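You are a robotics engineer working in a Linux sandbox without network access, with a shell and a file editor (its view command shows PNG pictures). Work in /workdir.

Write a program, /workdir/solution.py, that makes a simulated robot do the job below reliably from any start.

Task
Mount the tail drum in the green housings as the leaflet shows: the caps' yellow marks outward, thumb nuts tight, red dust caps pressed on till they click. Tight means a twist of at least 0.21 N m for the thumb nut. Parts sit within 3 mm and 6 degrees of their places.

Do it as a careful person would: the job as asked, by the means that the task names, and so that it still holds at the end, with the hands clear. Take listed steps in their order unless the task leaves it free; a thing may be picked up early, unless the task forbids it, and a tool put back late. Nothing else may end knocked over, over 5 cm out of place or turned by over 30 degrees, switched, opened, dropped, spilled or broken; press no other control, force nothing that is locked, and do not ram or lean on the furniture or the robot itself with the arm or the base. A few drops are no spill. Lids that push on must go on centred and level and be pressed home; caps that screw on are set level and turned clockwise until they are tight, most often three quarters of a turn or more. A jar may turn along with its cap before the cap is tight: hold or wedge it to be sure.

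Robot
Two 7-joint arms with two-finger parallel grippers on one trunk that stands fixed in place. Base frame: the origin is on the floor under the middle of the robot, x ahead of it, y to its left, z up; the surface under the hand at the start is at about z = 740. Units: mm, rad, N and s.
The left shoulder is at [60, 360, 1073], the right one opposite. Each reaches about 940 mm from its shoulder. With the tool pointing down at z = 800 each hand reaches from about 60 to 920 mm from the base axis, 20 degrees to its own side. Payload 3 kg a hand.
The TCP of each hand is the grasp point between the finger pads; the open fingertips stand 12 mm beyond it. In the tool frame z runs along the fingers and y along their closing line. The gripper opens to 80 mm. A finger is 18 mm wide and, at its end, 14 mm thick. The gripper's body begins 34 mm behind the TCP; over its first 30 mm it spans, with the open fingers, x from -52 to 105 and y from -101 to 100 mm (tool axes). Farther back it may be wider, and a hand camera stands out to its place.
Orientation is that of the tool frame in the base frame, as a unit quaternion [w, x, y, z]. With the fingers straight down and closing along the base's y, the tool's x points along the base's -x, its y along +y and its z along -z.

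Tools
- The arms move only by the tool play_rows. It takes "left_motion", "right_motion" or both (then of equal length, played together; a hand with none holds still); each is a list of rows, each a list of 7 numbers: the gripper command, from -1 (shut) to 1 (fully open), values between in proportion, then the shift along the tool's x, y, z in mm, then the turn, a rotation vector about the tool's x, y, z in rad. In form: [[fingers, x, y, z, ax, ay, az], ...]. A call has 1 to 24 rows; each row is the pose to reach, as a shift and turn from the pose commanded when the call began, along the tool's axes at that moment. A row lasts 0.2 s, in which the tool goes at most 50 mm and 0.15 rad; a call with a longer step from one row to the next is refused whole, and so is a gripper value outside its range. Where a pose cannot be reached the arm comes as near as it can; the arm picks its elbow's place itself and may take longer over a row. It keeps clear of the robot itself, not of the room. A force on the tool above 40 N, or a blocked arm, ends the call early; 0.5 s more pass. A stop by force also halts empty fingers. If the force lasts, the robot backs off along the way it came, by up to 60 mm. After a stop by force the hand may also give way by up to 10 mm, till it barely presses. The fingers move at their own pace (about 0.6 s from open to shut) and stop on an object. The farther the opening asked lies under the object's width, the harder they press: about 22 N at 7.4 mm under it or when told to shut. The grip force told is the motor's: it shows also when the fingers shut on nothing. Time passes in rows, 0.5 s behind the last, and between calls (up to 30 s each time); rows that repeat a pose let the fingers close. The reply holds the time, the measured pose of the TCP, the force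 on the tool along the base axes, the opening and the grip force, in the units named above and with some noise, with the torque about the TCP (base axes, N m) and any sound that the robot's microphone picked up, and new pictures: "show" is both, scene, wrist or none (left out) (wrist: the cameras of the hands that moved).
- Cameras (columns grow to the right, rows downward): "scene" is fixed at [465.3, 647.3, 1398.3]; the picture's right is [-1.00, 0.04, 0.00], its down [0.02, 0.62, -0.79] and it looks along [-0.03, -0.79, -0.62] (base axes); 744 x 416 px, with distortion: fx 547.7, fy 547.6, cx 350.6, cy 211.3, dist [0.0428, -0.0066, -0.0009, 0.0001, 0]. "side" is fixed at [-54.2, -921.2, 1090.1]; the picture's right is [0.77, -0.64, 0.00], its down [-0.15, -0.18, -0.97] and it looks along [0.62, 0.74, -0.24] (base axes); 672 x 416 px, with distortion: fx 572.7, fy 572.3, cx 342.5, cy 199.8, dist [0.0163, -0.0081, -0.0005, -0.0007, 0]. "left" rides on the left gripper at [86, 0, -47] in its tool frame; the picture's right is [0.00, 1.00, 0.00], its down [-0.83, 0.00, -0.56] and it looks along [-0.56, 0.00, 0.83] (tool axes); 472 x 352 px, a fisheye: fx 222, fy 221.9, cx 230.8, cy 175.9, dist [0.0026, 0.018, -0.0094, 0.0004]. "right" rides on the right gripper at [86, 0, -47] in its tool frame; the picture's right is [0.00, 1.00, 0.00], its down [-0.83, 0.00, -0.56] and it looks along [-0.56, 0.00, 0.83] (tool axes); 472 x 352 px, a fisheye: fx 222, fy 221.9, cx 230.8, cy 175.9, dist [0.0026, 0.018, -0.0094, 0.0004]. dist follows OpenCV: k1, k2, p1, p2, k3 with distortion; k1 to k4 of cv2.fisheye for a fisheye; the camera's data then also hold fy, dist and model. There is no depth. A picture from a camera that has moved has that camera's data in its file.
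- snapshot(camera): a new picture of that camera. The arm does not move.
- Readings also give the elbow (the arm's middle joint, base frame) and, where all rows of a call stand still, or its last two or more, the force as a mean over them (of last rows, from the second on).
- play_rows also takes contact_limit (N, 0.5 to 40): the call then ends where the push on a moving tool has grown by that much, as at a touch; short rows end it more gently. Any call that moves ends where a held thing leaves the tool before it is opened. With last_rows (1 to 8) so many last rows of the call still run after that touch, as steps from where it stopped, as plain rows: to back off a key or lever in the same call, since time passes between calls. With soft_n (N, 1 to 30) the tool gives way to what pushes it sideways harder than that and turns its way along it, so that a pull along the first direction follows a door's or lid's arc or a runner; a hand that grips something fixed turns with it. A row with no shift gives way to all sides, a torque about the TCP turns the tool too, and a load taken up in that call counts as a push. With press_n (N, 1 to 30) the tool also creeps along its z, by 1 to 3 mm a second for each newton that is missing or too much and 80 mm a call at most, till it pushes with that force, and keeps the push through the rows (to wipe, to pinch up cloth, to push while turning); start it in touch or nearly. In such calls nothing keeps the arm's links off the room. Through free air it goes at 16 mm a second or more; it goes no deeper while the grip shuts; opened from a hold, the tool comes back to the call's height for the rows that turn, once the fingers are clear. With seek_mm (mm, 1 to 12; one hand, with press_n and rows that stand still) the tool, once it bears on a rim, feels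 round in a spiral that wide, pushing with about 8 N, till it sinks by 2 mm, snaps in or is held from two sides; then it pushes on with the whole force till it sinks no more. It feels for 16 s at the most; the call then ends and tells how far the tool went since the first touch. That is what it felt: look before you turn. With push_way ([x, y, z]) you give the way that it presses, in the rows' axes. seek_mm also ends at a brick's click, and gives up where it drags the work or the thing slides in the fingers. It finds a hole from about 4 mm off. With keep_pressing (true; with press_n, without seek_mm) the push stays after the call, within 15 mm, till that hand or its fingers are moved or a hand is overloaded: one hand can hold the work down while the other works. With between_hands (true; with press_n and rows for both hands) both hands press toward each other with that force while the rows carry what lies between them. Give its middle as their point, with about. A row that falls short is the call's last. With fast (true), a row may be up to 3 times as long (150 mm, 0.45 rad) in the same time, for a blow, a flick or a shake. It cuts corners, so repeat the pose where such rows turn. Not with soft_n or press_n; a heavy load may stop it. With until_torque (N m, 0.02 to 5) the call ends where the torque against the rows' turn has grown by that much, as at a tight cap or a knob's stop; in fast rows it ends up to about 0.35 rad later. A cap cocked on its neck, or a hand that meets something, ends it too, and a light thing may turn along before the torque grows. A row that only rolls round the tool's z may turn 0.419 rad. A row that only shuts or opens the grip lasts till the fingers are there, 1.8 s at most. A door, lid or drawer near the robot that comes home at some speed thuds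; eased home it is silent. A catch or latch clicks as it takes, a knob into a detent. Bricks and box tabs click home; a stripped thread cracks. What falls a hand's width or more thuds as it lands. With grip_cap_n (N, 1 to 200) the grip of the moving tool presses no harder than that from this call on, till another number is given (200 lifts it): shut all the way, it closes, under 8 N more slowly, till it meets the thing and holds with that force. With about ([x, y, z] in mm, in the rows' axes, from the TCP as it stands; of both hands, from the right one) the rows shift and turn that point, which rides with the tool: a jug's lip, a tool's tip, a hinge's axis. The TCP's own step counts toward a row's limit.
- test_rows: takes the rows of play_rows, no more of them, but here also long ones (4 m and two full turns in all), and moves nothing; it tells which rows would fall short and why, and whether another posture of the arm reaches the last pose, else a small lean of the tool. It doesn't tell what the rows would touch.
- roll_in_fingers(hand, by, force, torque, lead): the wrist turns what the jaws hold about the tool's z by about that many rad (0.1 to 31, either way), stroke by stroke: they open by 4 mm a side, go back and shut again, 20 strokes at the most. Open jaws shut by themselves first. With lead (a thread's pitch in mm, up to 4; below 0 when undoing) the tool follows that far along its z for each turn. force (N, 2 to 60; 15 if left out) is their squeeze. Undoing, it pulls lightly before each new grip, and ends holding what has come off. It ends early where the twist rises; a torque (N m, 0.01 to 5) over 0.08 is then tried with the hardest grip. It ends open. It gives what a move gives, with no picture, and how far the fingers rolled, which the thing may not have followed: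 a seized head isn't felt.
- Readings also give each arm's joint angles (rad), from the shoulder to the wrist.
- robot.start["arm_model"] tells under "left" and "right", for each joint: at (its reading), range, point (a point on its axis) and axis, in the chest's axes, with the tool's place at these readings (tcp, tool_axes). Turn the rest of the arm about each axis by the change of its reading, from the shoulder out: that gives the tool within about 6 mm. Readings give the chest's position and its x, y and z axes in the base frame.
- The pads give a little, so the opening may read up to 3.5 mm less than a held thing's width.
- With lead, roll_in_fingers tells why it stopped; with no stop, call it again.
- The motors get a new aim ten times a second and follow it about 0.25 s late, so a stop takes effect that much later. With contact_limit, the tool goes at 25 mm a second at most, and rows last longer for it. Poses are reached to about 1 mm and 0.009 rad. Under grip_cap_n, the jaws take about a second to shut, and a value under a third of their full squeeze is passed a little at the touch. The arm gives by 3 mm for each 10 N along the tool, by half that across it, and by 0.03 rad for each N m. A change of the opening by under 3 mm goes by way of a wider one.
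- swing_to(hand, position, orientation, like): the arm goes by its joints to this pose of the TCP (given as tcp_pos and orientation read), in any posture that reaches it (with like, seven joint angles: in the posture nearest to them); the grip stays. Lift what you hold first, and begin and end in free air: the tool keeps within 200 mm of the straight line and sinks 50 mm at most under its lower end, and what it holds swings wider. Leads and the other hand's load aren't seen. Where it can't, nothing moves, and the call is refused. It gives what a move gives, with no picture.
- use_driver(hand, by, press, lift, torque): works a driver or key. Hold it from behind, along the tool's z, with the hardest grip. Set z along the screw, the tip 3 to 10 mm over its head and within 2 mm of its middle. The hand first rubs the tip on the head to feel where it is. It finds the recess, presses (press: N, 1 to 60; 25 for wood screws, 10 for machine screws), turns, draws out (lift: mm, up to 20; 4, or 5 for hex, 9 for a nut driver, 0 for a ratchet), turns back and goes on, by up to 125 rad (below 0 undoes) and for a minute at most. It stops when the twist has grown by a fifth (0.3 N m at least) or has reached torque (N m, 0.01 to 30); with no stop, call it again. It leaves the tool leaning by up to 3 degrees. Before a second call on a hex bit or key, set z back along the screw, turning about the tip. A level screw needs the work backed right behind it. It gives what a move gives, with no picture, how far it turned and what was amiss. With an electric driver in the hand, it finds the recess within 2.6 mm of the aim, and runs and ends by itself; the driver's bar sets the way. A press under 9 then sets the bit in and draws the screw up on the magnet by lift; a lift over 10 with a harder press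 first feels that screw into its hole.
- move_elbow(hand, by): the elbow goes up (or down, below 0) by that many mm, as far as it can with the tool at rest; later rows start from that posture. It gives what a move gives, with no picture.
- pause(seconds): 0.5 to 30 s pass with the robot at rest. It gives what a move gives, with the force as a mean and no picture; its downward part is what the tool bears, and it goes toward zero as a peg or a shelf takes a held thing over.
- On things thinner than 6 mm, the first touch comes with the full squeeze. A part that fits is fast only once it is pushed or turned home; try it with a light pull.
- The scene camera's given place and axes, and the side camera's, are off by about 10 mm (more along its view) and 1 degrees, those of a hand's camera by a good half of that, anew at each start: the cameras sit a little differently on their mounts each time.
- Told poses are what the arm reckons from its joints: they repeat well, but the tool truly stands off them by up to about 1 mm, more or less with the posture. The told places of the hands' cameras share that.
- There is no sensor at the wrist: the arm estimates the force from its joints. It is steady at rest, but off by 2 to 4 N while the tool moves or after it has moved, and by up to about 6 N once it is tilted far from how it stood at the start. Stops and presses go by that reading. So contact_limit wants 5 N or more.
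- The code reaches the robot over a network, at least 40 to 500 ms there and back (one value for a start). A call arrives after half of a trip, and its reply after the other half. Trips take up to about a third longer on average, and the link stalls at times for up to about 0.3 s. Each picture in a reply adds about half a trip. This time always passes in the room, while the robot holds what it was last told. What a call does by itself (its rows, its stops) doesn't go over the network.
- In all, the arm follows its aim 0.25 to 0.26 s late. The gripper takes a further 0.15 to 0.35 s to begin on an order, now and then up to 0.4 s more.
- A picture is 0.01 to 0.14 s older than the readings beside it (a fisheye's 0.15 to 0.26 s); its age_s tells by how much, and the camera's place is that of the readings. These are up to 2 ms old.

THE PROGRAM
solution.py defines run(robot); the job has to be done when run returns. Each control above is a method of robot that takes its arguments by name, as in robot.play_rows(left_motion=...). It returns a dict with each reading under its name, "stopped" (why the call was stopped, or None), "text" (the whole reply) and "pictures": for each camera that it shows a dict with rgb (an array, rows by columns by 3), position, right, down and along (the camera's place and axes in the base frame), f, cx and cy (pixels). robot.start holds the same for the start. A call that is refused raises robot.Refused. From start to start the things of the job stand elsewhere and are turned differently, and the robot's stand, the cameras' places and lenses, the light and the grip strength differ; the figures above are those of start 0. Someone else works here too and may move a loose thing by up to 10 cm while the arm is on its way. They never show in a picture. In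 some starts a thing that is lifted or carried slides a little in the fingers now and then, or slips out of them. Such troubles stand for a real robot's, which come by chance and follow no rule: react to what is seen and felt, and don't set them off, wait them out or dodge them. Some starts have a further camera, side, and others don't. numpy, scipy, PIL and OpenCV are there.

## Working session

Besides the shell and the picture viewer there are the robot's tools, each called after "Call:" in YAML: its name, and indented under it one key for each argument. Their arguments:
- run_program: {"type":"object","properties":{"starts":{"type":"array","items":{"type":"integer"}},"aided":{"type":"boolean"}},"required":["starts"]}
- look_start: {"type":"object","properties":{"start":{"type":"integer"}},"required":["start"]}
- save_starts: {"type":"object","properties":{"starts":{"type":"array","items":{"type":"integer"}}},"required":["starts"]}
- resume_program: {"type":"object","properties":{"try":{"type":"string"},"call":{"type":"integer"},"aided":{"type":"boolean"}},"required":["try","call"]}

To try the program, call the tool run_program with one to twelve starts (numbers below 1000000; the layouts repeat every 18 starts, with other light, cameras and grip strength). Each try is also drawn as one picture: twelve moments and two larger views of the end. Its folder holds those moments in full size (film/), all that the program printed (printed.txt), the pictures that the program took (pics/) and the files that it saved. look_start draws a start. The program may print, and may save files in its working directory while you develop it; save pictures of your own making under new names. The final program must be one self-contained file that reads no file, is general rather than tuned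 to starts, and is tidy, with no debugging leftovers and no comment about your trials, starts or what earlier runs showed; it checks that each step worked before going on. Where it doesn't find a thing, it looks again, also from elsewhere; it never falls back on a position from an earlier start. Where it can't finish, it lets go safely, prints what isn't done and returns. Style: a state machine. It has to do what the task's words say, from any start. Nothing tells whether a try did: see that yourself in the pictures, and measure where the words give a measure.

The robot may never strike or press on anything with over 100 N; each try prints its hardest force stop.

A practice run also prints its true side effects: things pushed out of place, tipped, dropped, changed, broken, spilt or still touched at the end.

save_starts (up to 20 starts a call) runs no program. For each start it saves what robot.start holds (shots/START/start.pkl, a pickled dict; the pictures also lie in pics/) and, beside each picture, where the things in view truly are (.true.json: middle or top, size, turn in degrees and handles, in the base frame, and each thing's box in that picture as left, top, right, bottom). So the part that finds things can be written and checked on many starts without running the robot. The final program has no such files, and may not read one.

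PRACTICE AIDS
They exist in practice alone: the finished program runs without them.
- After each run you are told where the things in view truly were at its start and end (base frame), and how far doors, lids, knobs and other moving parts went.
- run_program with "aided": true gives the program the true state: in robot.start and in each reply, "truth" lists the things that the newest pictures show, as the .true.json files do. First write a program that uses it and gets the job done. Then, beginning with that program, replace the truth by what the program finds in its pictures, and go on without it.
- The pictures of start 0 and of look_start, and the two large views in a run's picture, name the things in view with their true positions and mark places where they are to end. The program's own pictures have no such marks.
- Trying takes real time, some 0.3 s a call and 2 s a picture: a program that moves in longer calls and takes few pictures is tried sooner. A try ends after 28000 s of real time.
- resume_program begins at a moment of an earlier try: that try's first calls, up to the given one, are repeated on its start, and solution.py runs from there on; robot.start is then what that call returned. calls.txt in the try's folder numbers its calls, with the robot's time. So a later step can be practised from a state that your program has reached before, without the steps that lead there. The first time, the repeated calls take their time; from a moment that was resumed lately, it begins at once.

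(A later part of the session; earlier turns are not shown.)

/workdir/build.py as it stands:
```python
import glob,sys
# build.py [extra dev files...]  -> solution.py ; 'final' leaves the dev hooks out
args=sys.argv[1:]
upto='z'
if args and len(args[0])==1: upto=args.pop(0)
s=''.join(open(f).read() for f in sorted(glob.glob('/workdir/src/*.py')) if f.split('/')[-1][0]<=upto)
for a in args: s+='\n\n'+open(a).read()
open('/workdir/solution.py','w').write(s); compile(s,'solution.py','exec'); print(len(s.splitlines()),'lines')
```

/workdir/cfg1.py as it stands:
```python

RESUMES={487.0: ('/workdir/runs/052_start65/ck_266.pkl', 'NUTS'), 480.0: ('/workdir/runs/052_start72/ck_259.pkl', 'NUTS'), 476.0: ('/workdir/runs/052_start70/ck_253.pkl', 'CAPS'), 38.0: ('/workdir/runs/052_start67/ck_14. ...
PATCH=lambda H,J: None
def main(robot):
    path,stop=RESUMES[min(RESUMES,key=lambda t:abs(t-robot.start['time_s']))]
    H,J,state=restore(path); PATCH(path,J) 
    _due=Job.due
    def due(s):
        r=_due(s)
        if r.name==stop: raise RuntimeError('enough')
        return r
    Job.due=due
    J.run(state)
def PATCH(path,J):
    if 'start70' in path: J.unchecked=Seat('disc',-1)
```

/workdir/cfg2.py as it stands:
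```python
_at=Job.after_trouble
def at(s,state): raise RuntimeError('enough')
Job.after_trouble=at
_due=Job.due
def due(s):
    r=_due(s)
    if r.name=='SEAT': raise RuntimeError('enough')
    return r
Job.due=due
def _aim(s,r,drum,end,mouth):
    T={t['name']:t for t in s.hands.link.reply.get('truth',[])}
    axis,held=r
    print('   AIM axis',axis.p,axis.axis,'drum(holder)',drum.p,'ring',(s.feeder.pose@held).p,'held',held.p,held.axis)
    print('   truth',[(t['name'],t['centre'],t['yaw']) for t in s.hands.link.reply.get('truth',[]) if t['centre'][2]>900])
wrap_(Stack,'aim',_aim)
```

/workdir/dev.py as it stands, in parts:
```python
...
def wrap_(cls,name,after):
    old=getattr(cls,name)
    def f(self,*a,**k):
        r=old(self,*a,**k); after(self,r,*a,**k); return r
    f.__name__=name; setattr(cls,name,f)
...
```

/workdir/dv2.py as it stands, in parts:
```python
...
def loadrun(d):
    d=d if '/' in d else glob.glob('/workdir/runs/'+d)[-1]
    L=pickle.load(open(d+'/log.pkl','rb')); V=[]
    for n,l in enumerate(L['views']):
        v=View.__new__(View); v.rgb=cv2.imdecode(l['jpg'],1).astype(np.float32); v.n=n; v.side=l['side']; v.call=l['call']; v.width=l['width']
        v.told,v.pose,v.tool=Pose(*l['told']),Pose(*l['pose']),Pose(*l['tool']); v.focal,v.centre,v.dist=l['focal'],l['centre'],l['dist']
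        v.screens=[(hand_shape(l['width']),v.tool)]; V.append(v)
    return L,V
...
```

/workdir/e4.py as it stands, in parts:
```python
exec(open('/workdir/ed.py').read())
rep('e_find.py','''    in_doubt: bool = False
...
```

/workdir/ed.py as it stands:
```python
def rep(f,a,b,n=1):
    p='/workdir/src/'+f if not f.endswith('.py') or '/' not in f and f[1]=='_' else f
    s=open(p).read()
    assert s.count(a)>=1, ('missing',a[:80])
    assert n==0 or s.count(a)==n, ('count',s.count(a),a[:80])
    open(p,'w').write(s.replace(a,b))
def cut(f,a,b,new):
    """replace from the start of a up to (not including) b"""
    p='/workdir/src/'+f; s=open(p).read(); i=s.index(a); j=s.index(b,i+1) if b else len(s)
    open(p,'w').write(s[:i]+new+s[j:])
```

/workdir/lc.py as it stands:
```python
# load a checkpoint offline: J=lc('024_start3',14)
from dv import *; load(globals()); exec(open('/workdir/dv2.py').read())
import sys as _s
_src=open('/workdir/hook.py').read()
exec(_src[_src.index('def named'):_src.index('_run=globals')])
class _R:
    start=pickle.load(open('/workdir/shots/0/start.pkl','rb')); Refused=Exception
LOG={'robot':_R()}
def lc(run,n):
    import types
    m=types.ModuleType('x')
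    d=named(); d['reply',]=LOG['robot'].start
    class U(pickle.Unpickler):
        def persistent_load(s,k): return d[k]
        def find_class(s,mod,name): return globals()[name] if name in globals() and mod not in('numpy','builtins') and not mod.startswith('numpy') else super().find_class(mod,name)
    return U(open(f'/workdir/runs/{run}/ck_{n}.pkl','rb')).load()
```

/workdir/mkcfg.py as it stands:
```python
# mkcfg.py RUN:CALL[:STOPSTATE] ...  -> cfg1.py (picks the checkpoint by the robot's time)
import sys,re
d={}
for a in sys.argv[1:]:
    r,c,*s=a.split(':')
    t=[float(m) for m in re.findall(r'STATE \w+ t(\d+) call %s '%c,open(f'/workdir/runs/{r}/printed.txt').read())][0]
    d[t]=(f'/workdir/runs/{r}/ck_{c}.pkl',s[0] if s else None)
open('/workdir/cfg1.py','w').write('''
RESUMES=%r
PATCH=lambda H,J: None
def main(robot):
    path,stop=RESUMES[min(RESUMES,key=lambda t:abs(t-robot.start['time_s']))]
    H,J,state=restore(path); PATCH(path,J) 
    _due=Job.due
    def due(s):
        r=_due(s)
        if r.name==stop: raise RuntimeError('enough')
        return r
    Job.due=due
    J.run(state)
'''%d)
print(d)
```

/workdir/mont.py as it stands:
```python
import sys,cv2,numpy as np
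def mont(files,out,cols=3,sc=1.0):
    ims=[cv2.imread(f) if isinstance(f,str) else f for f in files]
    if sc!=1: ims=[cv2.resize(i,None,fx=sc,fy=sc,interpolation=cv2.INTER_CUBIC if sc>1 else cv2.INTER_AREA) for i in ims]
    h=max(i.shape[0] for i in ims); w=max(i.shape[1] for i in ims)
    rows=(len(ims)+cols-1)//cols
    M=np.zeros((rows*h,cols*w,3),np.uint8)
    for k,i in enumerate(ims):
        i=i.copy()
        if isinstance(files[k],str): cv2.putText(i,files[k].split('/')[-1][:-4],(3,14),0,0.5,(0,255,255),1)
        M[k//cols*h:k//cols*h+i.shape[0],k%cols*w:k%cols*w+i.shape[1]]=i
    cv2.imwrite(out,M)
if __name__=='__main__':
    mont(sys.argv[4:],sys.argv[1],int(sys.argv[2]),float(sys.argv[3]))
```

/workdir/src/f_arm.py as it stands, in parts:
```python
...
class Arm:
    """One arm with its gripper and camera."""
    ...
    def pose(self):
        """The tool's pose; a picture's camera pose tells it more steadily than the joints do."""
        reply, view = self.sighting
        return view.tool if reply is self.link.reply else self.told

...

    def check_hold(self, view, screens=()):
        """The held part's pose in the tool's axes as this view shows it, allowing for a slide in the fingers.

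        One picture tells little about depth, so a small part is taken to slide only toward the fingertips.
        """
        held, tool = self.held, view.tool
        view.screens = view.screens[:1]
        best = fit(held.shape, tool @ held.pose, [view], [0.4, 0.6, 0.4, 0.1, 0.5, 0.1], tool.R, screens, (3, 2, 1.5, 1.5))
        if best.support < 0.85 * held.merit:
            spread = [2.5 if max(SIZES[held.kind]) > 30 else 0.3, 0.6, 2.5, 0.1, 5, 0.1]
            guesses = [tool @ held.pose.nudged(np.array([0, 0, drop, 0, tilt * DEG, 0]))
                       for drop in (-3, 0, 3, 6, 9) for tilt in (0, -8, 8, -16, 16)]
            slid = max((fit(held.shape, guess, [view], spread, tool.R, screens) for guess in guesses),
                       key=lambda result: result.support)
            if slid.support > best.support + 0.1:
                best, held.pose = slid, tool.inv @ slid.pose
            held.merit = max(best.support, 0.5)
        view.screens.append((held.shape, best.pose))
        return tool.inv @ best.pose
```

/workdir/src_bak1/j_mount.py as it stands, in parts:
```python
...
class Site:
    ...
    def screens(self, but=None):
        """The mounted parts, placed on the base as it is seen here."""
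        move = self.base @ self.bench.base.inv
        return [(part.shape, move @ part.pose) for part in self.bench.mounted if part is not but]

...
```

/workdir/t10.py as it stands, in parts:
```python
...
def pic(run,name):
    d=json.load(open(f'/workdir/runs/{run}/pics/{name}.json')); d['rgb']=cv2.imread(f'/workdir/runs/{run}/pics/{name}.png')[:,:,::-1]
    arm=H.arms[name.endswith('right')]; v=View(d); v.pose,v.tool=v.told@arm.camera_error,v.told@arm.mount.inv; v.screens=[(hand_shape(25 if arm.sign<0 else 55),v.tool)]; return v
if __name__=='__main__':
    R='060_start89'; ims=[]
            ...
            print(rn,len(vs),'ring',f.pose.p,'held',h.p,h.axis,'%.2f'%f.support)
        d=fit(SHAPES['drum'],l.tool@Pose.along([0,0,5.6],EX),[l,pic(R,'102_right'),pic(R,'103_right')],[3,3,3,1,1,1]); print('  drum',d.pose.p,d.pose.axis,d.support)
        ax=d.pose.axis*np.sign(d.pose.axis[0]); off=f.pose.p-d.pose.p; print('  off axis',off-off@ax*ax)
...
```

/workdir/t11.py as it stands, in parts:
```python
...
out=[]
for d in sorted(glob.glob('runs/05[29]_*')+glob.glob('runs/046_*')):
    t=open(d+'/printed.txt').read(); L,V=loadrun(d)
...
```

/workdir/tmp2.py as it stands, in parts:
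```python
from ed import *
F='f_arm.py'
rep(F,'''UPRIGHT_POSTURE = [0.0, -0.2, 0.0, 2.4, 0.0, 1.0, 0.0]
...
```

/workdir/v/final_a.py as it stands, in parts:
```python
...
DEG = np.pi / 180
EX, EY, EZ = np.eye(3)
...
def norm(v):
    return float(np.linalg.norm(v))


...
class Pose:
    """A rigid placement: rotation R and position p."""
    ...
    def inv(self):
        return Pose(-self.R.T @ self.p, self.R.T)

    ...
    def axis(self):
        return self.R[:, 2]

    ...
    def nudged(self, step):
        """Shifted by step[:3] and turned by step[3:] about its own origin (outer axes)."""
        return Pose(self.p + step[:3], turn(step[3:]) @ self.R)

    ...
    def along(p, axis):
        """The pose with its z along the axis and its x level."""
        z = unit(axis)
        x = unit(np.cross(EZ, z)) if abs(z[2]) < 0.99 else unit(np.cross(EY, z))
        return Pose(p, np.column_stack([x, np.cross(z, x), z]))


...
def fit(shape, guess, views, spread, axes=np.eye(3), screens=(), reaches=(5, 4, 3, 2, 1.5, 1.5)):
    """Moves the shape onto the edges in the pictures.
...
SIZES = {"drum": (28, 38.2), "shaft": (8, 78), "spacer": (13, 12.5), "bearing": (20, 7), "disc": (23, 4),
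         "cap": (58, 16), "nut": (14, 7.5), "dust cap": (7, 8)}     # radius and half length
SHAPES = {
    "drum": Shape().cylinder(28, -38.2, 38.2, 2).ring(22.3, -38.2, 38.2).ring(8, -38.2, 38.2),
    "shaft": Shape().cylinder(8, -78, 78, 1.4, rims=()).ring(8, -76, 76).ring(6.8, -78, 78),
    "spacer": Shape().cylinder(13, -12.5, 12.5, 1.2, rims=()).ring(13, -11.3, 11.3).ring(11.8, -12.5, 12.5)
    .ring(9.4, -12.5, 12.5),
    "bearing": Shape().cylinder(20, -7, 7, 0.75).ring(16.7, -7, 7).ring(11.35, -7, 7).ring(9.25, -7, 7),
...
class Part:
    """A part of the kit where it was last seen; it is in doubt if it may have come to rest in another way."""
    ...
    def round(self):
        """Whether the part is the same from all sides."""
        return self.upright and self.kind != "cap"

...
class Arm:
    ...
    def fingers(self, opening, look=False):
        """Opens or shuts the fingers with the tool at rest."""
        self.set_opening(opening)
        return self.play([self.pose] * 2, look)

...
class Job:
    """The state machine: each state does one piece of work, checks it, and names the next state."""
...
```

```bash
cd /workdir; python mkcfg.py 061_start89:68:SEAT; cat >> cfg1.py <<'E'
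_AO=AIM_OFFSETS; JJ={}
class Biased:
    def __len__(s): return len(_AO)
    def __getitem__(s,k):
        st=JJ['J'].stack; n=len(st.rings)
        b=(-2.8,0.6) if n==0 else (0,5) if n==2 and not JJ.get('put') else (2.6,0) if n==3 else (0,0)
        return np.add(_AO[k],b)
AIM_OFFSETS=Biased()
PATCH=lambda p,J: JJ.__setitem__('J',J)
wrap_(Hands,'put_down',lambda s,r,*a: JJ.__setitem__('put',1))
E
python build.py hook.py dev.py cfg1.py
```

```text
{166.0: ('/workdir/runs/061_start89/ck_68.pkl', 'SEAT')}
2551 lines
```

Call:
resume_program:
  try: "runs/061_start89"
  call: 68

```text
start 89: the program ran to its end; ended at 710 s after 339 calls; force stops 0; side effects: tail drum is still touched; picture: runs/062_start89/film.png
truly, at the start (base frame, mm): tail drum middle [530.0, 129.0, 786.0], turned -92.0 degrees; drum shaft middle [525.0, -31.0, 768.0], turned -92.0 degrees; brass spacer middle [567.0, 249.0, 753.0], turned 178.0 degrees; ball bearing middle [438.0, 133.0, 760.0], turned 55.0 degrees; end disc middle [499.0, 212.0, 780.0], turned -95.0 degrees; housing cap middle [760.0, 329.0, 763.0], turned -40.0 degrees; brass spacer middle [654.0, -154.0, 753.0], turned -35.0 degrees; ball bearing middle [469.0, -258.0, 760.0], turned 175.0 degrees; end disc middle [498.0, -343.0, 780.0], turned -96.0 degrees; housing cap middle [843.0, -293.0, 763.0], turned -69.0 degrees; dust cap middle [600.0, 382.0, 748.0], turned -75.0 degrees; thumb nut middle [609.0, 329.0, 747.0], turned 98.0 degrees; thumb nut middle [424.0, 254.0, 747.0], turned -149.0 degrees; dust cap middle [517.0, -192.0, 748.0], turned -31.0 degrees; thumb nut middle [600.0, -170.0, 747.0], turned 14.0 degrees; thumb nut middle [653.0, -292.0, 747.0], turned 132.0 degrees
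truly, at the end (base frame, mm): tail drum middle [545.0, -6.0, 985.0], turned -1.0 degrees; drum shaft middle [544.0, -6.0, 984.0], turned 179.0 degrees; brass spacer middle [494.0, -5.0, 984.0], turned 179.0 degrees; ball bearing middle [474.0, -5.0, 984.0], turned -1.0 degrees; end disc middle [499.0, 212.0, 780.0], turned -95.0 degrees; housing cap middle [760.0, 329.0, 763.0], turned -40.0 degrees; brass spacer middle [601.0, -7.0, 984.0], turned 179.0 degrees; ball bearing middle [621.0, -7.0, 984.0], turned -1.0 degrees; end disc middle [498.0, -343.0, 780.0], turned -96.0 degrees; housing cap middle [843.0, -293.0, 763.0], turned -69.0 degrees; dust cap middle [600.0, 382.0, 748.0], turned -75.0 degrees; thumb nut middle [609.0, 329.0, 747.0], turned 98.0 degrees; thumb nut middle [424.0, 254.0, 747.0], turned -149.0 degrees; dust cap middle [517.0, -192.0, 748.0], turned -31.0 degrees; thumb nut middle [600.0, -170.0, 747.0], turned 14.0 degrees; thumb nut middle [653.0, -292.0, 747.0], turned 132.0 degrees
```

```bash
cd /workdir; grep -E "MISS|TROUBLE|FERRY|^pick|tip v|Error|stock" runs/062_start89/printed.txt | cut -c1-170; python build.py hook.py dev.py cfg2.py
```

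```text
pick right spacer cost 1.0 True [ 433.59 -203.43  753.63] moved [-0.97 -3.17 -0.07] merit 0.57 w 25.2 [0.23 0.   7.28] t188
   tip v10 True 0.85@-6
pick right spacer cost 1.4 True [ 652.35 -154.02  753.09] moved [ 1.07 -0.66  0.01] merit 0.62 w 24.8 [1.47 0.   2.46] t227
   tip v19 True 0.82@-6
pick right bearing cost 0.1 True [435.88 132.75 760.  ] moved [-1.04  0.39  0.02] merit 0.50 w 39.2 [ 0.19  0.   -0.59] t268
   tip v28 False -0.07@19
MISS bearing 1
   tip v36 False -0.14@6
MISS bearing 2
   tip v46 False 0.06@7
MISS bearing 3
   tip v54 False -0.36@7
MISS bearing 4
   tip v68 False 0.05@7
MISS bearing 5
   tip v80 False -0.04@19
MISS bearing 6
   tip v88 False -0.20@19
TROUBLE While putting on the spacers and bearings: the bearing does not find its way in. t460 call 255 views 89
stock [656.38  20.47 784.2 ] disc(498,211,779)0.69 disc(498,-343,779)0.65 cap(759,328,740)0.59 cap(841,-291,740)0.49 nut(608,327,747)0.75 nut(651,-291,747)0.63 nut(423,25
FERRY put down bearing [ 707.43 -223.15  760.31]
pick right bearing cost 0.0 True [ 707.99 -222.61  760.22] moved [ 0.56  0.54 -0.09] merit 0.51 w 39.4 [ 0.84  0.   -0.28] t524
   tip v106 False 0.53@6
MISS bearing 1
   tip v114 True 0.86@-6
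pick right bearing cost 2.2 False [ 467.79 -258.53  759.97] moved [-0.1   1.46 -0.04] merit 0.48 w 49.3 None t590
pick right bearing cost 2.2 True [ 468.01 -258.32  759.97] moved [ 0.22  0.21 -0.  ] merit 0.41 w 39.2 [2.67 0.   5.75] t606
   tip v128 False 0.39@3
MISS bearing 1
   tip v136 False 0.34@-1
MISS bearing 2
   tip v144 False 0.22@1
MISS bearing 3
   tip v152 False 0.34@5
MISS bearing 4
   tip v160 True 0.78@12
    if r.name==stop: raise RuntimeError('enough')
RuntimeError: enough
2543 lines
```

```bash
cd /workdir; cat > cfg3.py <<'E'
_due=Job.due
def due(s):
    r=_due(s)
    if r.name=='DISCS': raise RuntimeError('enough')
    return r
Job.due=due
E
python build.py hook.py dev.py cfg3.py
```

```text
2534 lines
```

Call:
resume_program:
  try: "runs/060_start89"
  call: 727

```text
start 89: the program ran to its end; ended at 1538 s after 69 calls; force stops 0; side effects: none; picture: runs/063_start89/film.png
truly, at the start (base frame, mm): tail drum middle [530.0, 129.0, 786.0], turned -92.0 degrees; drum shaft middle [525.0, -31.0, 768.0], turned -92.0 degrees; brass spacer middle [567.0, 249.0, 753.0], turned 178.0 degrees; ball bearing middle [438.0, 133.0, 760.0], turned 55.0 degrees; end disc middle [499.0, 212.0, 780.0], turned -95.0 degrees; housing cap middle [760.0, 329.0, 763.0], turned -40.0 degrees; brass spacer middle [654.0, -154.0, 753.0], turned -35.0 degrees; ball bearing middle [469.0, -258.0, 760.0], turned 175.0 degrees; end disc middle [498.0, -343.0, 780.0], turned -96.0 degrees; housing cap middle [843.0, -293.0, 763.0], turned -69.0 degrees; dust cap middle [600.0, 382.0, 748.0], turned -75.0 degrees; thumb nut middle [609.0, 329.0, 747.0], turned 98.0 degrees; thumb nut middle [424.0, 254.0, 747.0], turned -149.0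 degrees; dust cap middle [517.0, -192.0, 748.0], turned -31.0 degrees; thumb nut middle [600.0, -170.0, 747.0], turned 14.0 degrees; thumb nut middle [653.0, -292.0, 747.0], turned 132.0 degrees
truly, at the end (base frame, mm): tail drum middle [621.0, 254.0, 768.0], turned -59.0 degrees; drum shaft middle [623.0, 251.0, 767.0], turned 121.0 degrees; brass spacer middle [624.0, -225.0, 753.0], turned 100.0 degrees; ball bearing middle [438.0, 133.0, 760.0], turned 55.0 degrees; end disc middle [499.0, 212.0, 780.0], turned -95.0 degrees; housing cap middle [760.0, 329.0, 763.0], turned -40.0 degrees; brass spacer middle [654.0, -154.0, 753.0], turned -35.0 degrees; ball bearing middle [469.0, -258.0, 760.0], turned 175.0 degrees; end disc middle [498.0, -343.0, 780.0], turned -96.0 degrees; housing cap middle [843.0, -293.0, 763.0], turned -69.0 degrees; dust cap middle [600.0, 382.0, 748.0], turned -75.0 degrees; thumb nut middle [609.0, 329.0, 747.0], turned 98.0 degrees; thumb nut middle [424.0, 254.0, 747.0], turned -149.0 degrees; dust cap middle [517.0, -192.0, 748.0], turned -31.0 degrees; thumb nut middle [601.0, -182.0, 747.0], turned -29.0 degrees; thumb nut middle [653.0, -292.0, 747.0], turned 132.0 degrees
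```

```bash
cd /workdir; grep -vE "^ *$|hold v|base v" runs/063_start89/printed.txt | cut -c1-250 | head -40; grep -B12 -A3 "the drum slipped" runs/0[2-5]*/printed.txt | grep -E "pick .* drum|TROUBLE" | cut -c1-190
```

```text
STATE SURVEY t1318 call 0 j [[-0.6, -0.6, 0.3], [-0.5, -0.6, 0.3]]
calib [array([  1.25,  -0.77, -10.59]), array([-1.05, -3.09,  8.4 ])]
   [11 t1350] swing_to  []
   SWING left [542.9 198.9 960.1] [-0.232, 0.047, 0.555, 2.332, -0.04, 0.771, -2.531]
   [13 t1354] swing_to  []
   SWING right [ 544.8 -153.3  960.1] [-0.023, 0.094, 0.428, 2.272, -0.059, 0.782, -2.431]
stock [658.05  19.93 784.07] drum(577,-130,767)0.54 shaft(387,312,747)0.23 spacer(651,-153,753)0.47 spacer(622,-225,752)0.45 bearing(436,131,759)0.53 bearing(468,-258,759)0.49 disc(498,211,779)0.70 disc(497,-343,779)0.68 cap(759,328,740)0.56 cap(841,
STATE DRUM t1367 call 18 j [[-0.1, 0.1, 0.5], [-0.1, -0.0, 0.2]]
pick left drum cost 0.9 True [ 579.51 -130.13  767.8 ] moved [ 2.22  0.09 -0.  ] merit 0.52 w 55.4 [0.74 0.   2.19] t1411
   [29 t1418] swing_to  []
   SWING left [548.3  -0.  984.8] [-0.208, 0.436, 0.576, 2.19, 1.731, 1.208, -1.058]
STATE SHAFT t1418 call 30 j [[-0.2, 0.4, 0.6], [-0.2, -0.6, -0.1]]
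AGAIN shaft [387.58 312.66 748.  ] -> (array([470.33, 418.76, 768.01]), array([1., 0., 0.]), 0.37)
pick right shaft cost 3.6 False [470.33 418.76 768.01] moved [ 82.75 106.09  20.02] merit 0.37 w 25.0 None t1432
TROUBLE While putting the shaft through the drum: no shaft is seen within reach. t1432 call 37 views 32
   truth 
STATE RECOVER t1432 call 37 j [[-0.8, 0.7, 0.1], [1.0, 0.9, 0.4]]
stock [656.92  19.71 784.01] disc(498,211,779)0.70 disc(497,-343,779)0.68 cap(759,328,740)0.56 cap(841,-291,740)0.50 nut(608,327,747)0.76 nut(422,253,747)0.64 nut(651,-291,747)0.59 nut(598,-182,747)0.37 dust cap(599,381,748)0.64 dust cap(515,-192,748
STATE SHAFT t1447 call 43 j [[-0.8, 0.7, 0.1], [-0.0, 0.1, 0.1]]
TROUBLE While putting the shaft through the drum: no shaft is seen within reach. t1447 call 43 views 36
   truth 
STATE RECOVER t1447 call 43 j [[-0.8, 0.7, 0.1], [-0.0, 0.1, 0.1]]
stock [657.41  19.8  784.13] disc(498,211,779)0.70 disc(497,-343,779)0.68 cap(759,328,740)0.56 cap(841,-291,740)0.50 nut(608,327,747)0.76 nut(422,253,747)0.64 nut(651,-291,747)0.59 nut(598,-182,747)0.37 dust cap(599,381,748)0.64 dust cap(515,-192,748
STATE SHAFT t1464 call 47 j [[-0.8, 0.7, 0.1], [-0.1, -0.1, 0.1]]
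TROUBLE While putting the shaft through the drum: no shaft is seen within reach. t1464 call 47 views 40
   truth 
STATE RECOVER t1464 call 47 j [[-0.8, 0.7, 0.1], [-0.1, -0.1, 0.1]]
stock [656.88  20.18 783.97] disc(498,211,779)0.70 disc(497,-343,779)0.68 cap(759,328,740)0.56 cap(841,-291,740)0.50 nut(608,327,747)0.76 nut(422,253,747)0.64 nut(651,-291,747)0.59 nut(598,-182,747)0.37 dust cap(599,381,748)0.64 dust cap(515,-192,748
STATE SHAFT t1480 call 51 j [[-0.8, 0.7, 0.1], [-0.2, -0.0, 0.2]]
TROUBLE While putting the shaft through the drum: no shaft is seen within reach. t1480 call 51 views 44
   truth 
STATE RECOVER t1480 call 51 j [[-0.8, 0.7, 0.1], [-0.2, -0.0, 0.2]]
stock [657.36  20.14 784.04] disc(498,211,779)0.70 disc(497,-343,779)0.68 cap(759,328,740)0.56 cap(841,-291,740)0.50 nut(608,327,747)0.76 nut(422,253,747)0.64 nut(651,-291,747)0.59 nut(598,-182,747)0.37 dust cap(599,381,748)0.64 dust cap(515,-192,748
STATE SHAFT t1496 call 55 j [[-0.8, 0.7, 0.1], [-0.2, 0.1, 0.3]]
TROUBLE While putting the shaft through the drum: no shaft is seen within reach. t1496 call 55 views 48
   truth 
STATE RECOVER t1496 call 55 j [[-0.8, 0.7, 0.1], [-0.2, 0.1, 0.3]]
stock [657.47  19.65 784.15] disc(498,211,779)0.70 disc(497,-343,779)0.68 cap(759,328,740)0.56 cap(841,-291,740)0.50 nut(608,327,747)0.76 nut(422,253,747)0.64 nut(651,-291,747)0.59 nut(598,-182,747)0.37 dust cap(599,381,748)0.64 dust cap(515,-192,748
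STATE SHAFT t1513 call 59 j [[-0.8, 0.7, 0.1], [-0.3, -0.1, 0.3]]
TROUBLE While putting the shaft through the drum: no shaft is seen within reach. t1513 call 59 views 52
runs/026_start19/printed.txt-pick left drum cost 0.1 True [657.56 233.55 768.11] moved [ 1.19  0.54 -0.  ] merit 0.67 w 55.4 [-0.12  0.    1.76] t127
runs/026_start19/printed.txt:TROUBLE While taking up the drum: the drum slipped out of the fingers. t130 call 48 views 34
runs/046_start60/printed.txt-pick left drum cost 0.4 True [638.71 288.66 767.36] moved [-0.14 -0.86 -0.51] merit 0.63 w 55.0 [-0.57  0.    2.28] t135
runs/046_start60/printed.txt:TROUBLE While taking up the drum: the drum slipped out of the fingers. t139 call 59 views 34
runs/046_start62/printed.txt-pick left drum cost 0.0 True [583.98 289.82 767.37] moved [ 0.23  0.07 -0.5 ] merit 0.60 w 55.8 [-0.72 -0.    1.9 ] t106
runs/046_start62/printed.txt:TROUBLE While taking up the drum: the drum slipped out of the fingers. t110 call 41 views 31
runs/046_start62/printed.txt-pick left drum cost 0.0 False [586.7  287.22 767.63] moved [ 0.31 -0.03 -0.2 ] merit 0.63 w 64.9 None t152
runs/046_start62/printed.txt-pick left drum cost 0.0 True [586.57 287.05 767.66] moved [-0.13 -0.17  0.03] merit 0.59 w 56.1 [-0.43 -0.    1.61] t165
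runs/046_start62/printed.txt:TROUBLE While taking up the drum: the drum slipped out of the fingers. t168 call 62 views 44
runs/052_start75/printed.txt-pick left drum cost 0.1 False [621.61 401.9  768.07] moved [ 63.01 -18.5   -0.03] merit 0.73 w 65.1 None t146
runs/052_start75/printed.txt-pick left drum cost 0.1 True [621.72 402.27 768.38] moved [0.1  0.37 0.31] merit 0.60 w 55.4 [0.13 0.   1.33] t157
runs/052_start75/printed.txt:TROUBLE While taking up the drum: the drum slipped out of the fingers. t160 call 81 views 40
```

```bash
cd /workdir/runs/060_start89/pics; F=$(ls | grep 'left.png'); N=$(echo "$F" | wc -l); python /workdir/mont.py /workdir/v/a.png 4 0.7 $(echo "$F" | sed -n "30p;$((N/3))p;$((2*N/3))p;$((N-12))p") $(echo "$F" | tail -n 4) $(ls | grep 'right.png' | tail -n 4); cd /workdir; python - <<'E'
import glob,re
out=[]
for d in sorted(glob.glob('runs/0[2-5]*')):
    t=open(d+'/printed.txt').read()
    for m in re.finditer(r'TROUBLE While .*?: the ([\w ]+) slipped out of the fingers. t(\d+)',t):
        p=re.findall(r'pick \w+ %s cost \S+ True .* t(\d+)'%m[1],t[:m.start()])
        out.append((m[1],int(m[2])-int(p[-1]) if p else None))
print(out)
E
```

```text
[('drum', 3), ('spacer', 120), ('cap', None), ('nut', None), ('spacer', None), ('spacer', 124), ('nut', None), ('spacer', None), ('bearing', 9), ('spacer', 136), ('nut', 4), ('spacer', 6), ('drum', 4), ('drum', 4), ('drum', 3), ('bearing', 5), ('cap', 4), ('bearing', 5), ('disc', 5), ('cap', 4), ('drum', 3), ('cap', 119), ('nut', 5), ('spacer', 4), ('nut', 5), ('nut', 45), ('nut', 7), ('nut', 5), ('spacer', 4)]
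```

View /workdir/v/a.png

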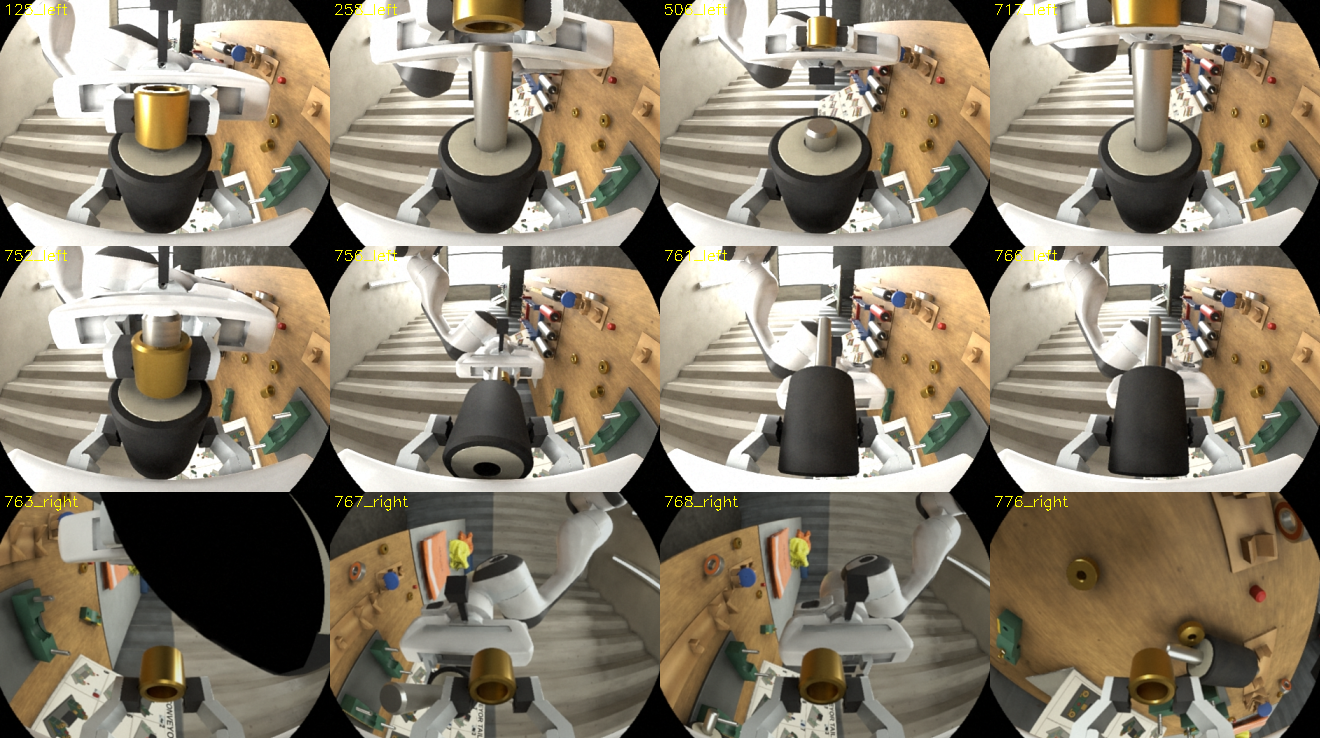

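```bash
cd /workdir; cat > t12.py <<'E'
src=open('t10.py').read(); exec(src[:src.index("if __name__")])
def hyp(kind,held,view):
    tool=view.tool; sh=SHAPES[kind]; view.screens=view.screens[:1]
    firm=fit(sh,tool@held,[view],[0.4,0.6,0.4,0.1,0.5,0.1],tool.R,(),(3,2,1.5,1.5))
    guesses=[tool@held.nudged(np.array([0,0,drop,0,tilt*DEG,0])) for drop in(-3,0,3,6,9) for tilt in(0,-8,8,-16,16)]
    slid=max((fit(sh,g,[view],[.3,.6,2.5,.1,5,.1],tool.R) for g in guesses),key=lambda r:r.support)
    b=slid if slid.support>firm.support+.1 else firm
    free=fit(sh,b.pose,[view],[2.5,.6,2.5,.1,3,.1],tool.R,reaches=(3,2,1.5,1.5,1.5))
    return [((tool.inv@r.pose).p-held.p,r.support) for r in(firm,slid,b,free)]
for n in('102_right','103_right','118_right','119_right'):
    print(n,[(p,round(s,2)) for p,s in hyp('spacer',Pose.along([-1.2,0,7.3],EX),pic('060_start89',n))])
import re
R=[]
for d in sorted(glob.glob('runs/05[29]_*')+glob.glob('runs/046_*')+glob.glob('runs/06[12]_*')):
    t=open(d+'/printed.txt').read(); L,V=loadrun(d)
    for n,kind,sl,k in re.findall(r'hold v(\d+) (spacer|bearing|nut|dust cap|disc) (SLID)? ?\[([^\]]*)\]',t):
        v=V[int(n)]; N=[x for x in L['notes'] if x[1]==[int(n)] and x[0]==kind]
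        if not N: continue
        h=v.tool.inv@Pose(*N[0][2]); k=np.array(k.split(),float)
        r=hyp(kind,Pose(k,h.R),v); R.append((kind,d[-7:],n,r))
        if r[3][1]>r[2][1]+.05 or norm(r[3][0]-r[2][0])>1.8: print(d[-7:],n,kind,sl,'now',r[2][0],'%.2f'%r[2][1],'free',r[3][0],'%.2f'%r[3][1])
print(len(R))
E
python t12.py
```

```text
102_right [(array([-0.03,  0.11, -0.07]), 0.31), (array([0.23, 0.17, 1.69]), 0.48), (array([0.23, 0.17, 1.69]), 0.48), (array([0.91, 0.13, 1.27]), 0.5)]
103_right [(array([-0.01,  0.14, -0.09]), 0.31), (array([0.06, 0.62, 2.39]), 0.45), (array([0.06, 0.62, 2.39]), 0.45), (array([ 2.95,  0.31, -0.41]), 0.68)]
118_right [(array([-0.14,  0.26, -0.14]), 0.33), (array([0.32, 0.34, 1.37]), 0.53), (array([0.32, 0.34, 1.37]), 0.53), (array([1.12, 0.42, 0.92]), 0.57)]
119_right [(array([-0.14,  0.27, -0.07]), 0.33), (array([0.06, 0.06, 2.4 ]), 0.5), (array([0.06, 0.06, 2.4 ]), 0.5), (array([ 3.11,  0.36, -0.56]), 0.71)]
start54 156 dust cap  now [-0.45  0.09 -0.19] 0.59 free [-2.09 -0.05  1.06] 0.68
start55 47 spacer  now [ 0.56  0.34 -0.09] 0.55 free [ 1.41  0.56 -0.62] 0.62
start56 47 spacer  now [ 0.73  0.48 -0.16] 0.57 free [ 2.36  0.46 -1.04] 0.73
start56 48 spacer  now [ 0.67  0.48 -0.21] 0.58 free [ 2.38  0.46 -1.05] 0.74
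start56 161 dust cap  now [-0.49  0.34 -0.22] 0.58 free [-2.76  0.53  1.23] 0.68
start56 171 dust cap  now [-0.21  0.31  0.09] 0.62 free [-1.76  0.59  1.18] 0.68
start57 34 bearing SLID now [0.27 0.43 0.4 ] 0.49 free [ 2.6   0.27 -0.44] 0.63
start61 152 nut  now [-0.09  0.85 -0.05] 0.67 free [-1.74  0.82  0.81] 0.71
start61 160 dust cap  now [-0.64  0.47 -0.42] 0.66 free [-2.33  0.59  0.81] 0.74
start61 161 dust cap  now [-0.61  0.22 -0.35] 0.65 free [-2.26  0.58  0.71] 0.74
start62 200 dust cap  now [-0.33  0.01 -0.3 ] 0.47 free [-2.77  0.7   1.12] 0.56
start62 206 dust cap  now [-0.36 -0.38 -0.11] 0.61 free [-2.4  -0.34  1.5 ] 0.68
start62 207 dust cap  now [-0.37 -0.22 -0.07] 0.59 free [-1.87 -0.26  1.08] 0.63
start63 144 nut  now [-0.18  0.64  0.18] 0.60 free [-1.44  0.82  0.88] 0.66
start63 145 nut  now [-0.1   0.68  0.15] 0.61 free [-1.82  0.91  1.  ] 0.68
start63 158 dust cap SLID now [-0.34  0.6   0.21] 0.63 free [-1.27  1.03  0.69] 0.70
start64 164 dust cap  now [-0.49  0.04 -0.41] 0.47 free [-2.74 -0.13  1.28] 0.60
start64 165 dust cap  now [-0.49  0.09 -0.29] 0.51 free [-2.29 -0.13  1.06] 0.59
start65 100 disc  now [-0.05  0.25  0.05] 0.64 free [-2.1   0.22  3.05] 0.69
start66 31 spacer  now [ 0.32  0.52 -0.51] 0.57 free [ 0.88  0.53 -0.81] 0.62
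start66 190 dust cap  now [-0.29  0.22 -0.34] 0.52 free [-1.92 -0.08  0.95] 0.56
start68 97 disc  now [-0.06 -0.32  0.12] 0.72 free [-1.71  0.03  1.39] 0.72
start68 155 dust cap  now [-0.02  0.13  0.05] 0.56 free [-2.54  0.57  1.87] 0.61
start68 160 dust cap  now [-0.41 -0.21 -0.39] 0.52 free [-2.39 -0.04  1.25] 0.66
start69 28 spacer  now [-0.03  0.25 -0.19] 0.52 free [ 1.12  0.5  -0.73] 0.58
start69 99 disc  now [ 0.28 -0.04  0.2 ] 0.57 free [ 1.67 -0.06 -1.75] 0.60
start69 142 nut  now [-0.33 -0.14 -0.03] 0.57 free [-1.77 -0.09  0.84] 0.69
start71 152 dust cap  now [-0.71 -0.08 -0.63] 0.64 free [-1.41 -0.03 -0.15] 0.70
start72 87 disc  now [-0.12  0.26 -0.15] 0.69 free [-0.14  0.25 -1.16] 0.75
start73 90 disc  now [-0.16 -0.09 -0.02] 0.77 free [-1.83 -0.01  0.83] 0.76
start74 95 disc  now [ 0.08  0.12 -0.03] 0.60 free [ 1.14  0.13 -1.51] 0.61
start74 148 nut  now [-0.25  0.06 -0.06] 0.68 free [-1.74  0.24  0.85] 0.73
start74 166 dust cap  now [-0.21  0.16  0.04] 0.59 free [-2.31  0.25  1.65] 0.69
start74 167 dust cap  now [-0.21  0.27  0.08] 0.59 free [-2.26  0.25  1.63] 0.67
start74 171 dust cap  now [-0.44  0.3  -0.31] 0.63 free [-2.06  0.84  1.2 ] 0.76
start74 177 dust cap  now [-0.6   0.49 -0.62] 0.63 free [-2.37  0.1   0.49] 0.71
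start74 178 dust cap  now [-0.63  0.43 -0.51] 0.61 free [-2.26  0.23  0.52] 0.66
start75 34 bearing SLID now [ 0.12 -0.03  6.79] 0.65 free [2.68 0.19 5.03] 0.77
start75 179 dust cap  now [-0.18  0.22  0.19] 0.54 free [-2.84 -0.14  2.2 ] 0.63
start75 180 dust cap  now [0.28 0.3  0.78] 0.49 free [-2.97 -0.09  3.3 ] 0.63
start75 184 dust cap  now [-0.35  0.16 -0.2 ] 0.64 free [-1.77  0.14  0.98] 0.71
start75 185 dust cap  now [-0.34  0.11 -0.22] 0.61 free [-1.74  0.12  0.93] 0.67
start76 95 disc  now [0.31 0.37 0.19] 0.80 free [ 1.59  0.39 -1.31] 0.86
start76 127 nut  now [-0.4   0.46 -0.37] 0.68 free [-2.11  0.49  0.76] 0.72
start76 151 dust cap  now [-0.28  0.14 -0.06] 0.61 free [-2.42  0.37  1.53] 0.70
start76 152 dust cap  now [-0.29  0.38 -0.08] 0.62 free [-2.29  0.42  1.45] 0.72
start76 162 dust cap  now [-0.12  0.67 -0.05] 0.60 free [-1.92  0.67  1.41] 0.67
start76 163 dust cap  now [-0.16  0.47  0.02] 0.64 free [-1.65  0.44  1.17] 0.67
start77 101 disc  now [-0.01  0.17  0.1 ] 0.66 free [-1.73  0.04  0.95] 0.74
start77 116 nut  now [-0.34  0.87 -0.02] 0.56 free [-1.47  0.99  0.65] 0.63
start77 117 nut  now [-0.34  0.99 -0.05] 0.59 free [-1.42  1.02  0.57] 0.65
start77 125 nut  now [-0.18  0.56  0.11] 0.51 free [-2.37  0.92  1.36] 0.61
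start77 126 nut  now [-0.12  0.78  0.2 ] 0.55 free [-2.24  0.95  1.27] 0.65
start77 166 dust cap  now [-0.67  0.04 -0.6 ] 0.65 free [-2.14 -0.    0.47] 0.71
start77 171 dust cap  now [-0.36  1.18 -0.26] 0.58 free [-1.55  1.14  0.61] 0.63
start77 172 dust cap  now [-0.38  1.15 -0.09] 0.56 free [-1.14  1.11  0.45] 0.62
start78 128 nut  now [ 0.06 -0.17 -0.25] 0.71 free [ 1.6   0.14 -1.42] 0.75
start78 129 nut  now [-0.01 -0.19 -0.31] 0.72 free [ 1.46  0.18 -1.4 ] 0.75
start81 116 nut  now [-0.19  0.24 -0.26] 0.70 free [-1.48  0.09  0.56] 0.76
start81 135 nut  now [-0.19  0.6   0.11] 0.58 free [-1.29  0.65  0.86] 0.66
start81 166 dust cap  now [ 0.26 -0.12  0.71] 0.67 free [-1.3  -0.43  1.83] 0.75
start83 86 disc  now [-0.03 -0.02  0.09] 0.61 free [-1.16  0.11  1.62] 0.63
start83 87 disc  now [-0.03  0.11  0.2 ] 0.63 free [-1.02  0.29  0.91] 0.69
start83 141 nut  now [-0.37  0.17 -0.45] 0.65 free [ 0.59  0.23 -1.63] 0.74
start83 156 dust cap  now [-0.04  0.05 -0.1 ] 0.61 free [-1.4   0.07  1.11] 0.64
start83 167 dust cap  now [-0.25  0.4   0.19] 0.58 free [-1.76  0.3   1.42] 0.65
start84 133 disc  now [0.01 0.34 0.05] 0.68 free [-0.75  0.4   1.88] 0.74
start84 189 dust cap  now [ 0.12 -0.04 -0.55] 0.63 free [ 0.78 -0.3  -0.58] 0.69
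start84 195 dust cap  now [-0.27  0.39 -0.23] 0.49 free [-2.57  0.9   1.52] 0.66
start84 196 dust cap  now [-0.3   0.84 -0.13] 0.57 free [-1.55  0.87  0.82] 0.62
start85 211 dust cap  now [-0.52 -0.15 -0.41] 0.71 free [-1.79 -0.22  0.54] 0.76
start85 215 dust cap  now [-0.04  0.59  0.25] 0.51 free [-1.91  0.87  1.78] 0.60
start86 167 dust cap  now [-0.19 -0.26 -0.08] 0.65 free [-1.97  0.21  1.1 ] 0.73
start86 172 dust cap  now [-0.21  0.3  -0.01] 0.65 free [-1.61  0.6   1.18] 0.72
start86 173 dust cap  now [-0.16  0.29 -0.05] 0.56 free [-1.4   0.41  1.01] 0.63
start87 149 nut  now [-0.11  0.81 -0.11] 0.66 free [-1.32  0.9   0.81] 0.74
start87 177 dust cap  now [-0.26  0.99  0.08] 0.63 free [-1.94  1.01  1.51] 0.69
start89 76 bearing SLID now [-0.37  0.54  2.69] 0.60 free [-1.59  0.55  3.54] 0.69
start89 77 bearing  now [-0.38  0.05  0.23] 0.63 free [-1.35  0.06  0.95] 0.69
start89 84 bearing  now [-0.36  0.02  0.26] 0.63 free [-1.22  0.05  0.9 ] 0.69
start89 85 bearing  now [-0.37  0.06  0.3 ] 0.63 free [-1.28  0.05  0.95] 0.69
801
```

```bash
cd /workdir; cat > e.py <<'E'
exec(open('/workdir/ed.py').read())
rep('f_arm.py','''        One picture tells little about depth, so a small part is taken to slide only toward the fingertips.
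''','''        One picture tells little about how far away a plain small part is, so that is taken to slide only toward the fingertips.
''')
rep('f_arm.py','''            spread = [2.5 if max(SIZES[held.kind]) > 30 else 0.3, 0.6, 2.5, 0.1, 5, 0.1]
            guesses = [tool @ held.pose.nudged(np.array([0, 0, drop, 0, tilt * DEG, 0]))
                       for drop in (-3, 0, 3, 6, 9) for tilt in (0, -8, 8, -16, 16)]
            slid = max((fit(held.shape, guess, [view], spread, tool.R, screens) for guess in guesses),
                       key=lambda result: result.support)
''','''            plain = held.kind in ("disc", "nut", "dust cap")
            slides = [(0, tilt) for tilt in (0, -8, 8, -16, 16)] + [(-2.5, 0), (2.5, 0)] * (not plain)
            guesses = [tool @ held.pose.nudged(np.array([aside, 0, drop, 0, tilt * DEG, 0]))
                       for drop in (-3, 0, 3, 6, 9) for aside, tilt in slides]
            slid = max((fit(held.shape, guess, [view], [0.3 if plain else 2.5, 0.6, 2.5, 0.1, 5, 0.1], tool.R, screens)
                        for guess in guesses), key=lambda result: result.support)
''')
E
python e.py; cat > t13.py <<'E'
src=open('t10.py').read(); exec(src[:src.index("if __name__")])
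import re,types
old={}; exec(re.sub(r'(?m)^    ','',open('src_bak10/f_arm.py').read().split('    def check_hold')[1].join(['    def check_hold',''])),globals(),old)
def both(kind,held,v):
    out=[]
    for f in (old['check_hold'],Arm.check_hold):
        a=types.SimpleNamespace(held=Part(kind,held)); h=f(a,v); out.append((h.p-held.p,(h.axis*np.sign(h.axis@held.axis)-held.axis)/DEG,a.held.merit))
    return out
for n in('102_right','103_right','118_right','119_right'): print(n,both('spacer',Pose.along([-1.2,0,7.3],EX),pic('060_start89',n))[1])
c=0
for d in sorted(glob.glob('runs/05[29]_*')+glob.glob('runs/04[68]_*')+glob.glob('runs/06[12]_*')):
    t=open(d+'/printed.txt').read(); L,V=loadrun(d)
    for n,kind,sl,k in re.findall(r'hold v(\d+) (spacer|bearing|shaft|cap) (SLID)? ?\[([^\]]*)\]',t):
        v=V[int(n)]; N=[x for x in L['notes'] if x[1]==[int(n)] and x[0]==kind]
        if not N: continue
        h=v.tool.inv@Pose(*N[0][2]); c+=1
        a,b=both(kind,Pose(np.array(k.split(),float),h.R),v)
        if norm(a[0]-b[0])>0.4: print(d[5:],n,kind,sl,'flat'*int(abs(h.axis[2])>.7),'old',a[0],'%.2f'%a[2],'new',b[0],b[1],'%.2f'%b[2])
print(c)
E
python t13.py
```

```text
102_right (array([ 3.  ,  0.27, -0.5 ]), array([-0.  , -0.01,  0.56]), 0.6924015264537525)
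103_right (array([ 3.14,  0.32, -0.6 ]), array([-0.  , -0.01,  0.53]), 0.6925855090251181)
118_right (array([ 2.97,  0.3 , -0.5 ]), array([-0.  , -0.01,  0.67]), 0.7474853727207927)
119_right (array([ 3.46,  0.35, -0.91]), array([-0.01,  0.  ,  1.19]), 0.7349248746453418)
046_start56 47 spacer   old [ 0.73  0.48 -0.16] 0.57 new [ 2.39  0.45 -1.06] [ 0.   -0.   -0.45] 0.73
046_start56 48 spacer   old [ 0.67  0.48 -0.21] 0.58 new [ 2.41  0.46 -1.07] [ 0.   -0.   -0.39] 0.74
046_start57 34 bearing SLID flat old [0.27 0.43 0.4 ] 0.50 new [ 2.47  0.15 -0.27] [-1.13 -0.02  0.23] 0.63
046_start58 28 bearing   old [-0.09  0.26  0.06] 0.52 new [ 4.2   0.58 -1.59] [-0. -0.  0.] 0.66
048_start55 58 bearing SLID  old [-0.24  0.98  2.82] 0.59 new [-1.92  1.06  4.28] [ 0.02  0.   -1.75] 0.71
052_start66 73 spacer SLID  old [ 0.21 -0.01  1.34] 0.61 new [ 1.83  0.11 -0.04] [-0.03  0.    1.75] 0.65
052_start67 31 bearing   old [ 0.3   0.47 -0.04] 0.50 new [ 3.99  0.18 -2.2 ] [0.02 0.   0.03] 0.62
052_start70 34 bearing   old [ 0.05 -0.2  -0.07] 0.50 new [ 4.88  0.29 -2.61] [ 0.   -0.    0.01] 0.61
052_start75 34 bearing SLID flat old [ 0.12 -0.03  6.79] 0.65 new [2.73 0.2  5.  ] [-1.05 -0.01  0.2 ] 0.77
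059_start76 28 bearing   old [0.04 0.16 0.09] 0.50 new [ 3.24  0.62 -1.08] [-0.01 -0.   -0.  ] 0.55
059_start76 73 bearing SLID  old [0.3  0.54 3.49] 0.75 new [0.73 0.56 3.22] [ 0.   -0.   -0.18] 0.76
059_start82 118 spacer SLID  old [ 0.04 -0.03  1.65] 0.50 new [-0.58 -0.12  2.17] [ 0. -0.  0.] 0.50
061_start89 76 bearing SLID  old [-0.37  0.54  2.69] 0.60 new [-1.59  0.55  3.54] [-0.02 -0.01  1.54] 0.69
546
```

```bash
cd /workdir; cat > e.py <<'E'
exec(open('/workdir/ed.py').read())
rep('f_arm.py','''        One picture tells little about how far away a plain small part is, so that is taken to slide only toward the fingertips.
''','''        One picture tells little about the depth of a small plain part, so it is taken to slide only toward the fingertips.
''')
E
python e.py; python build.py; cp solution.py v/final_b.py; cp -r src src_bak11
```

```text
2387 lines
```

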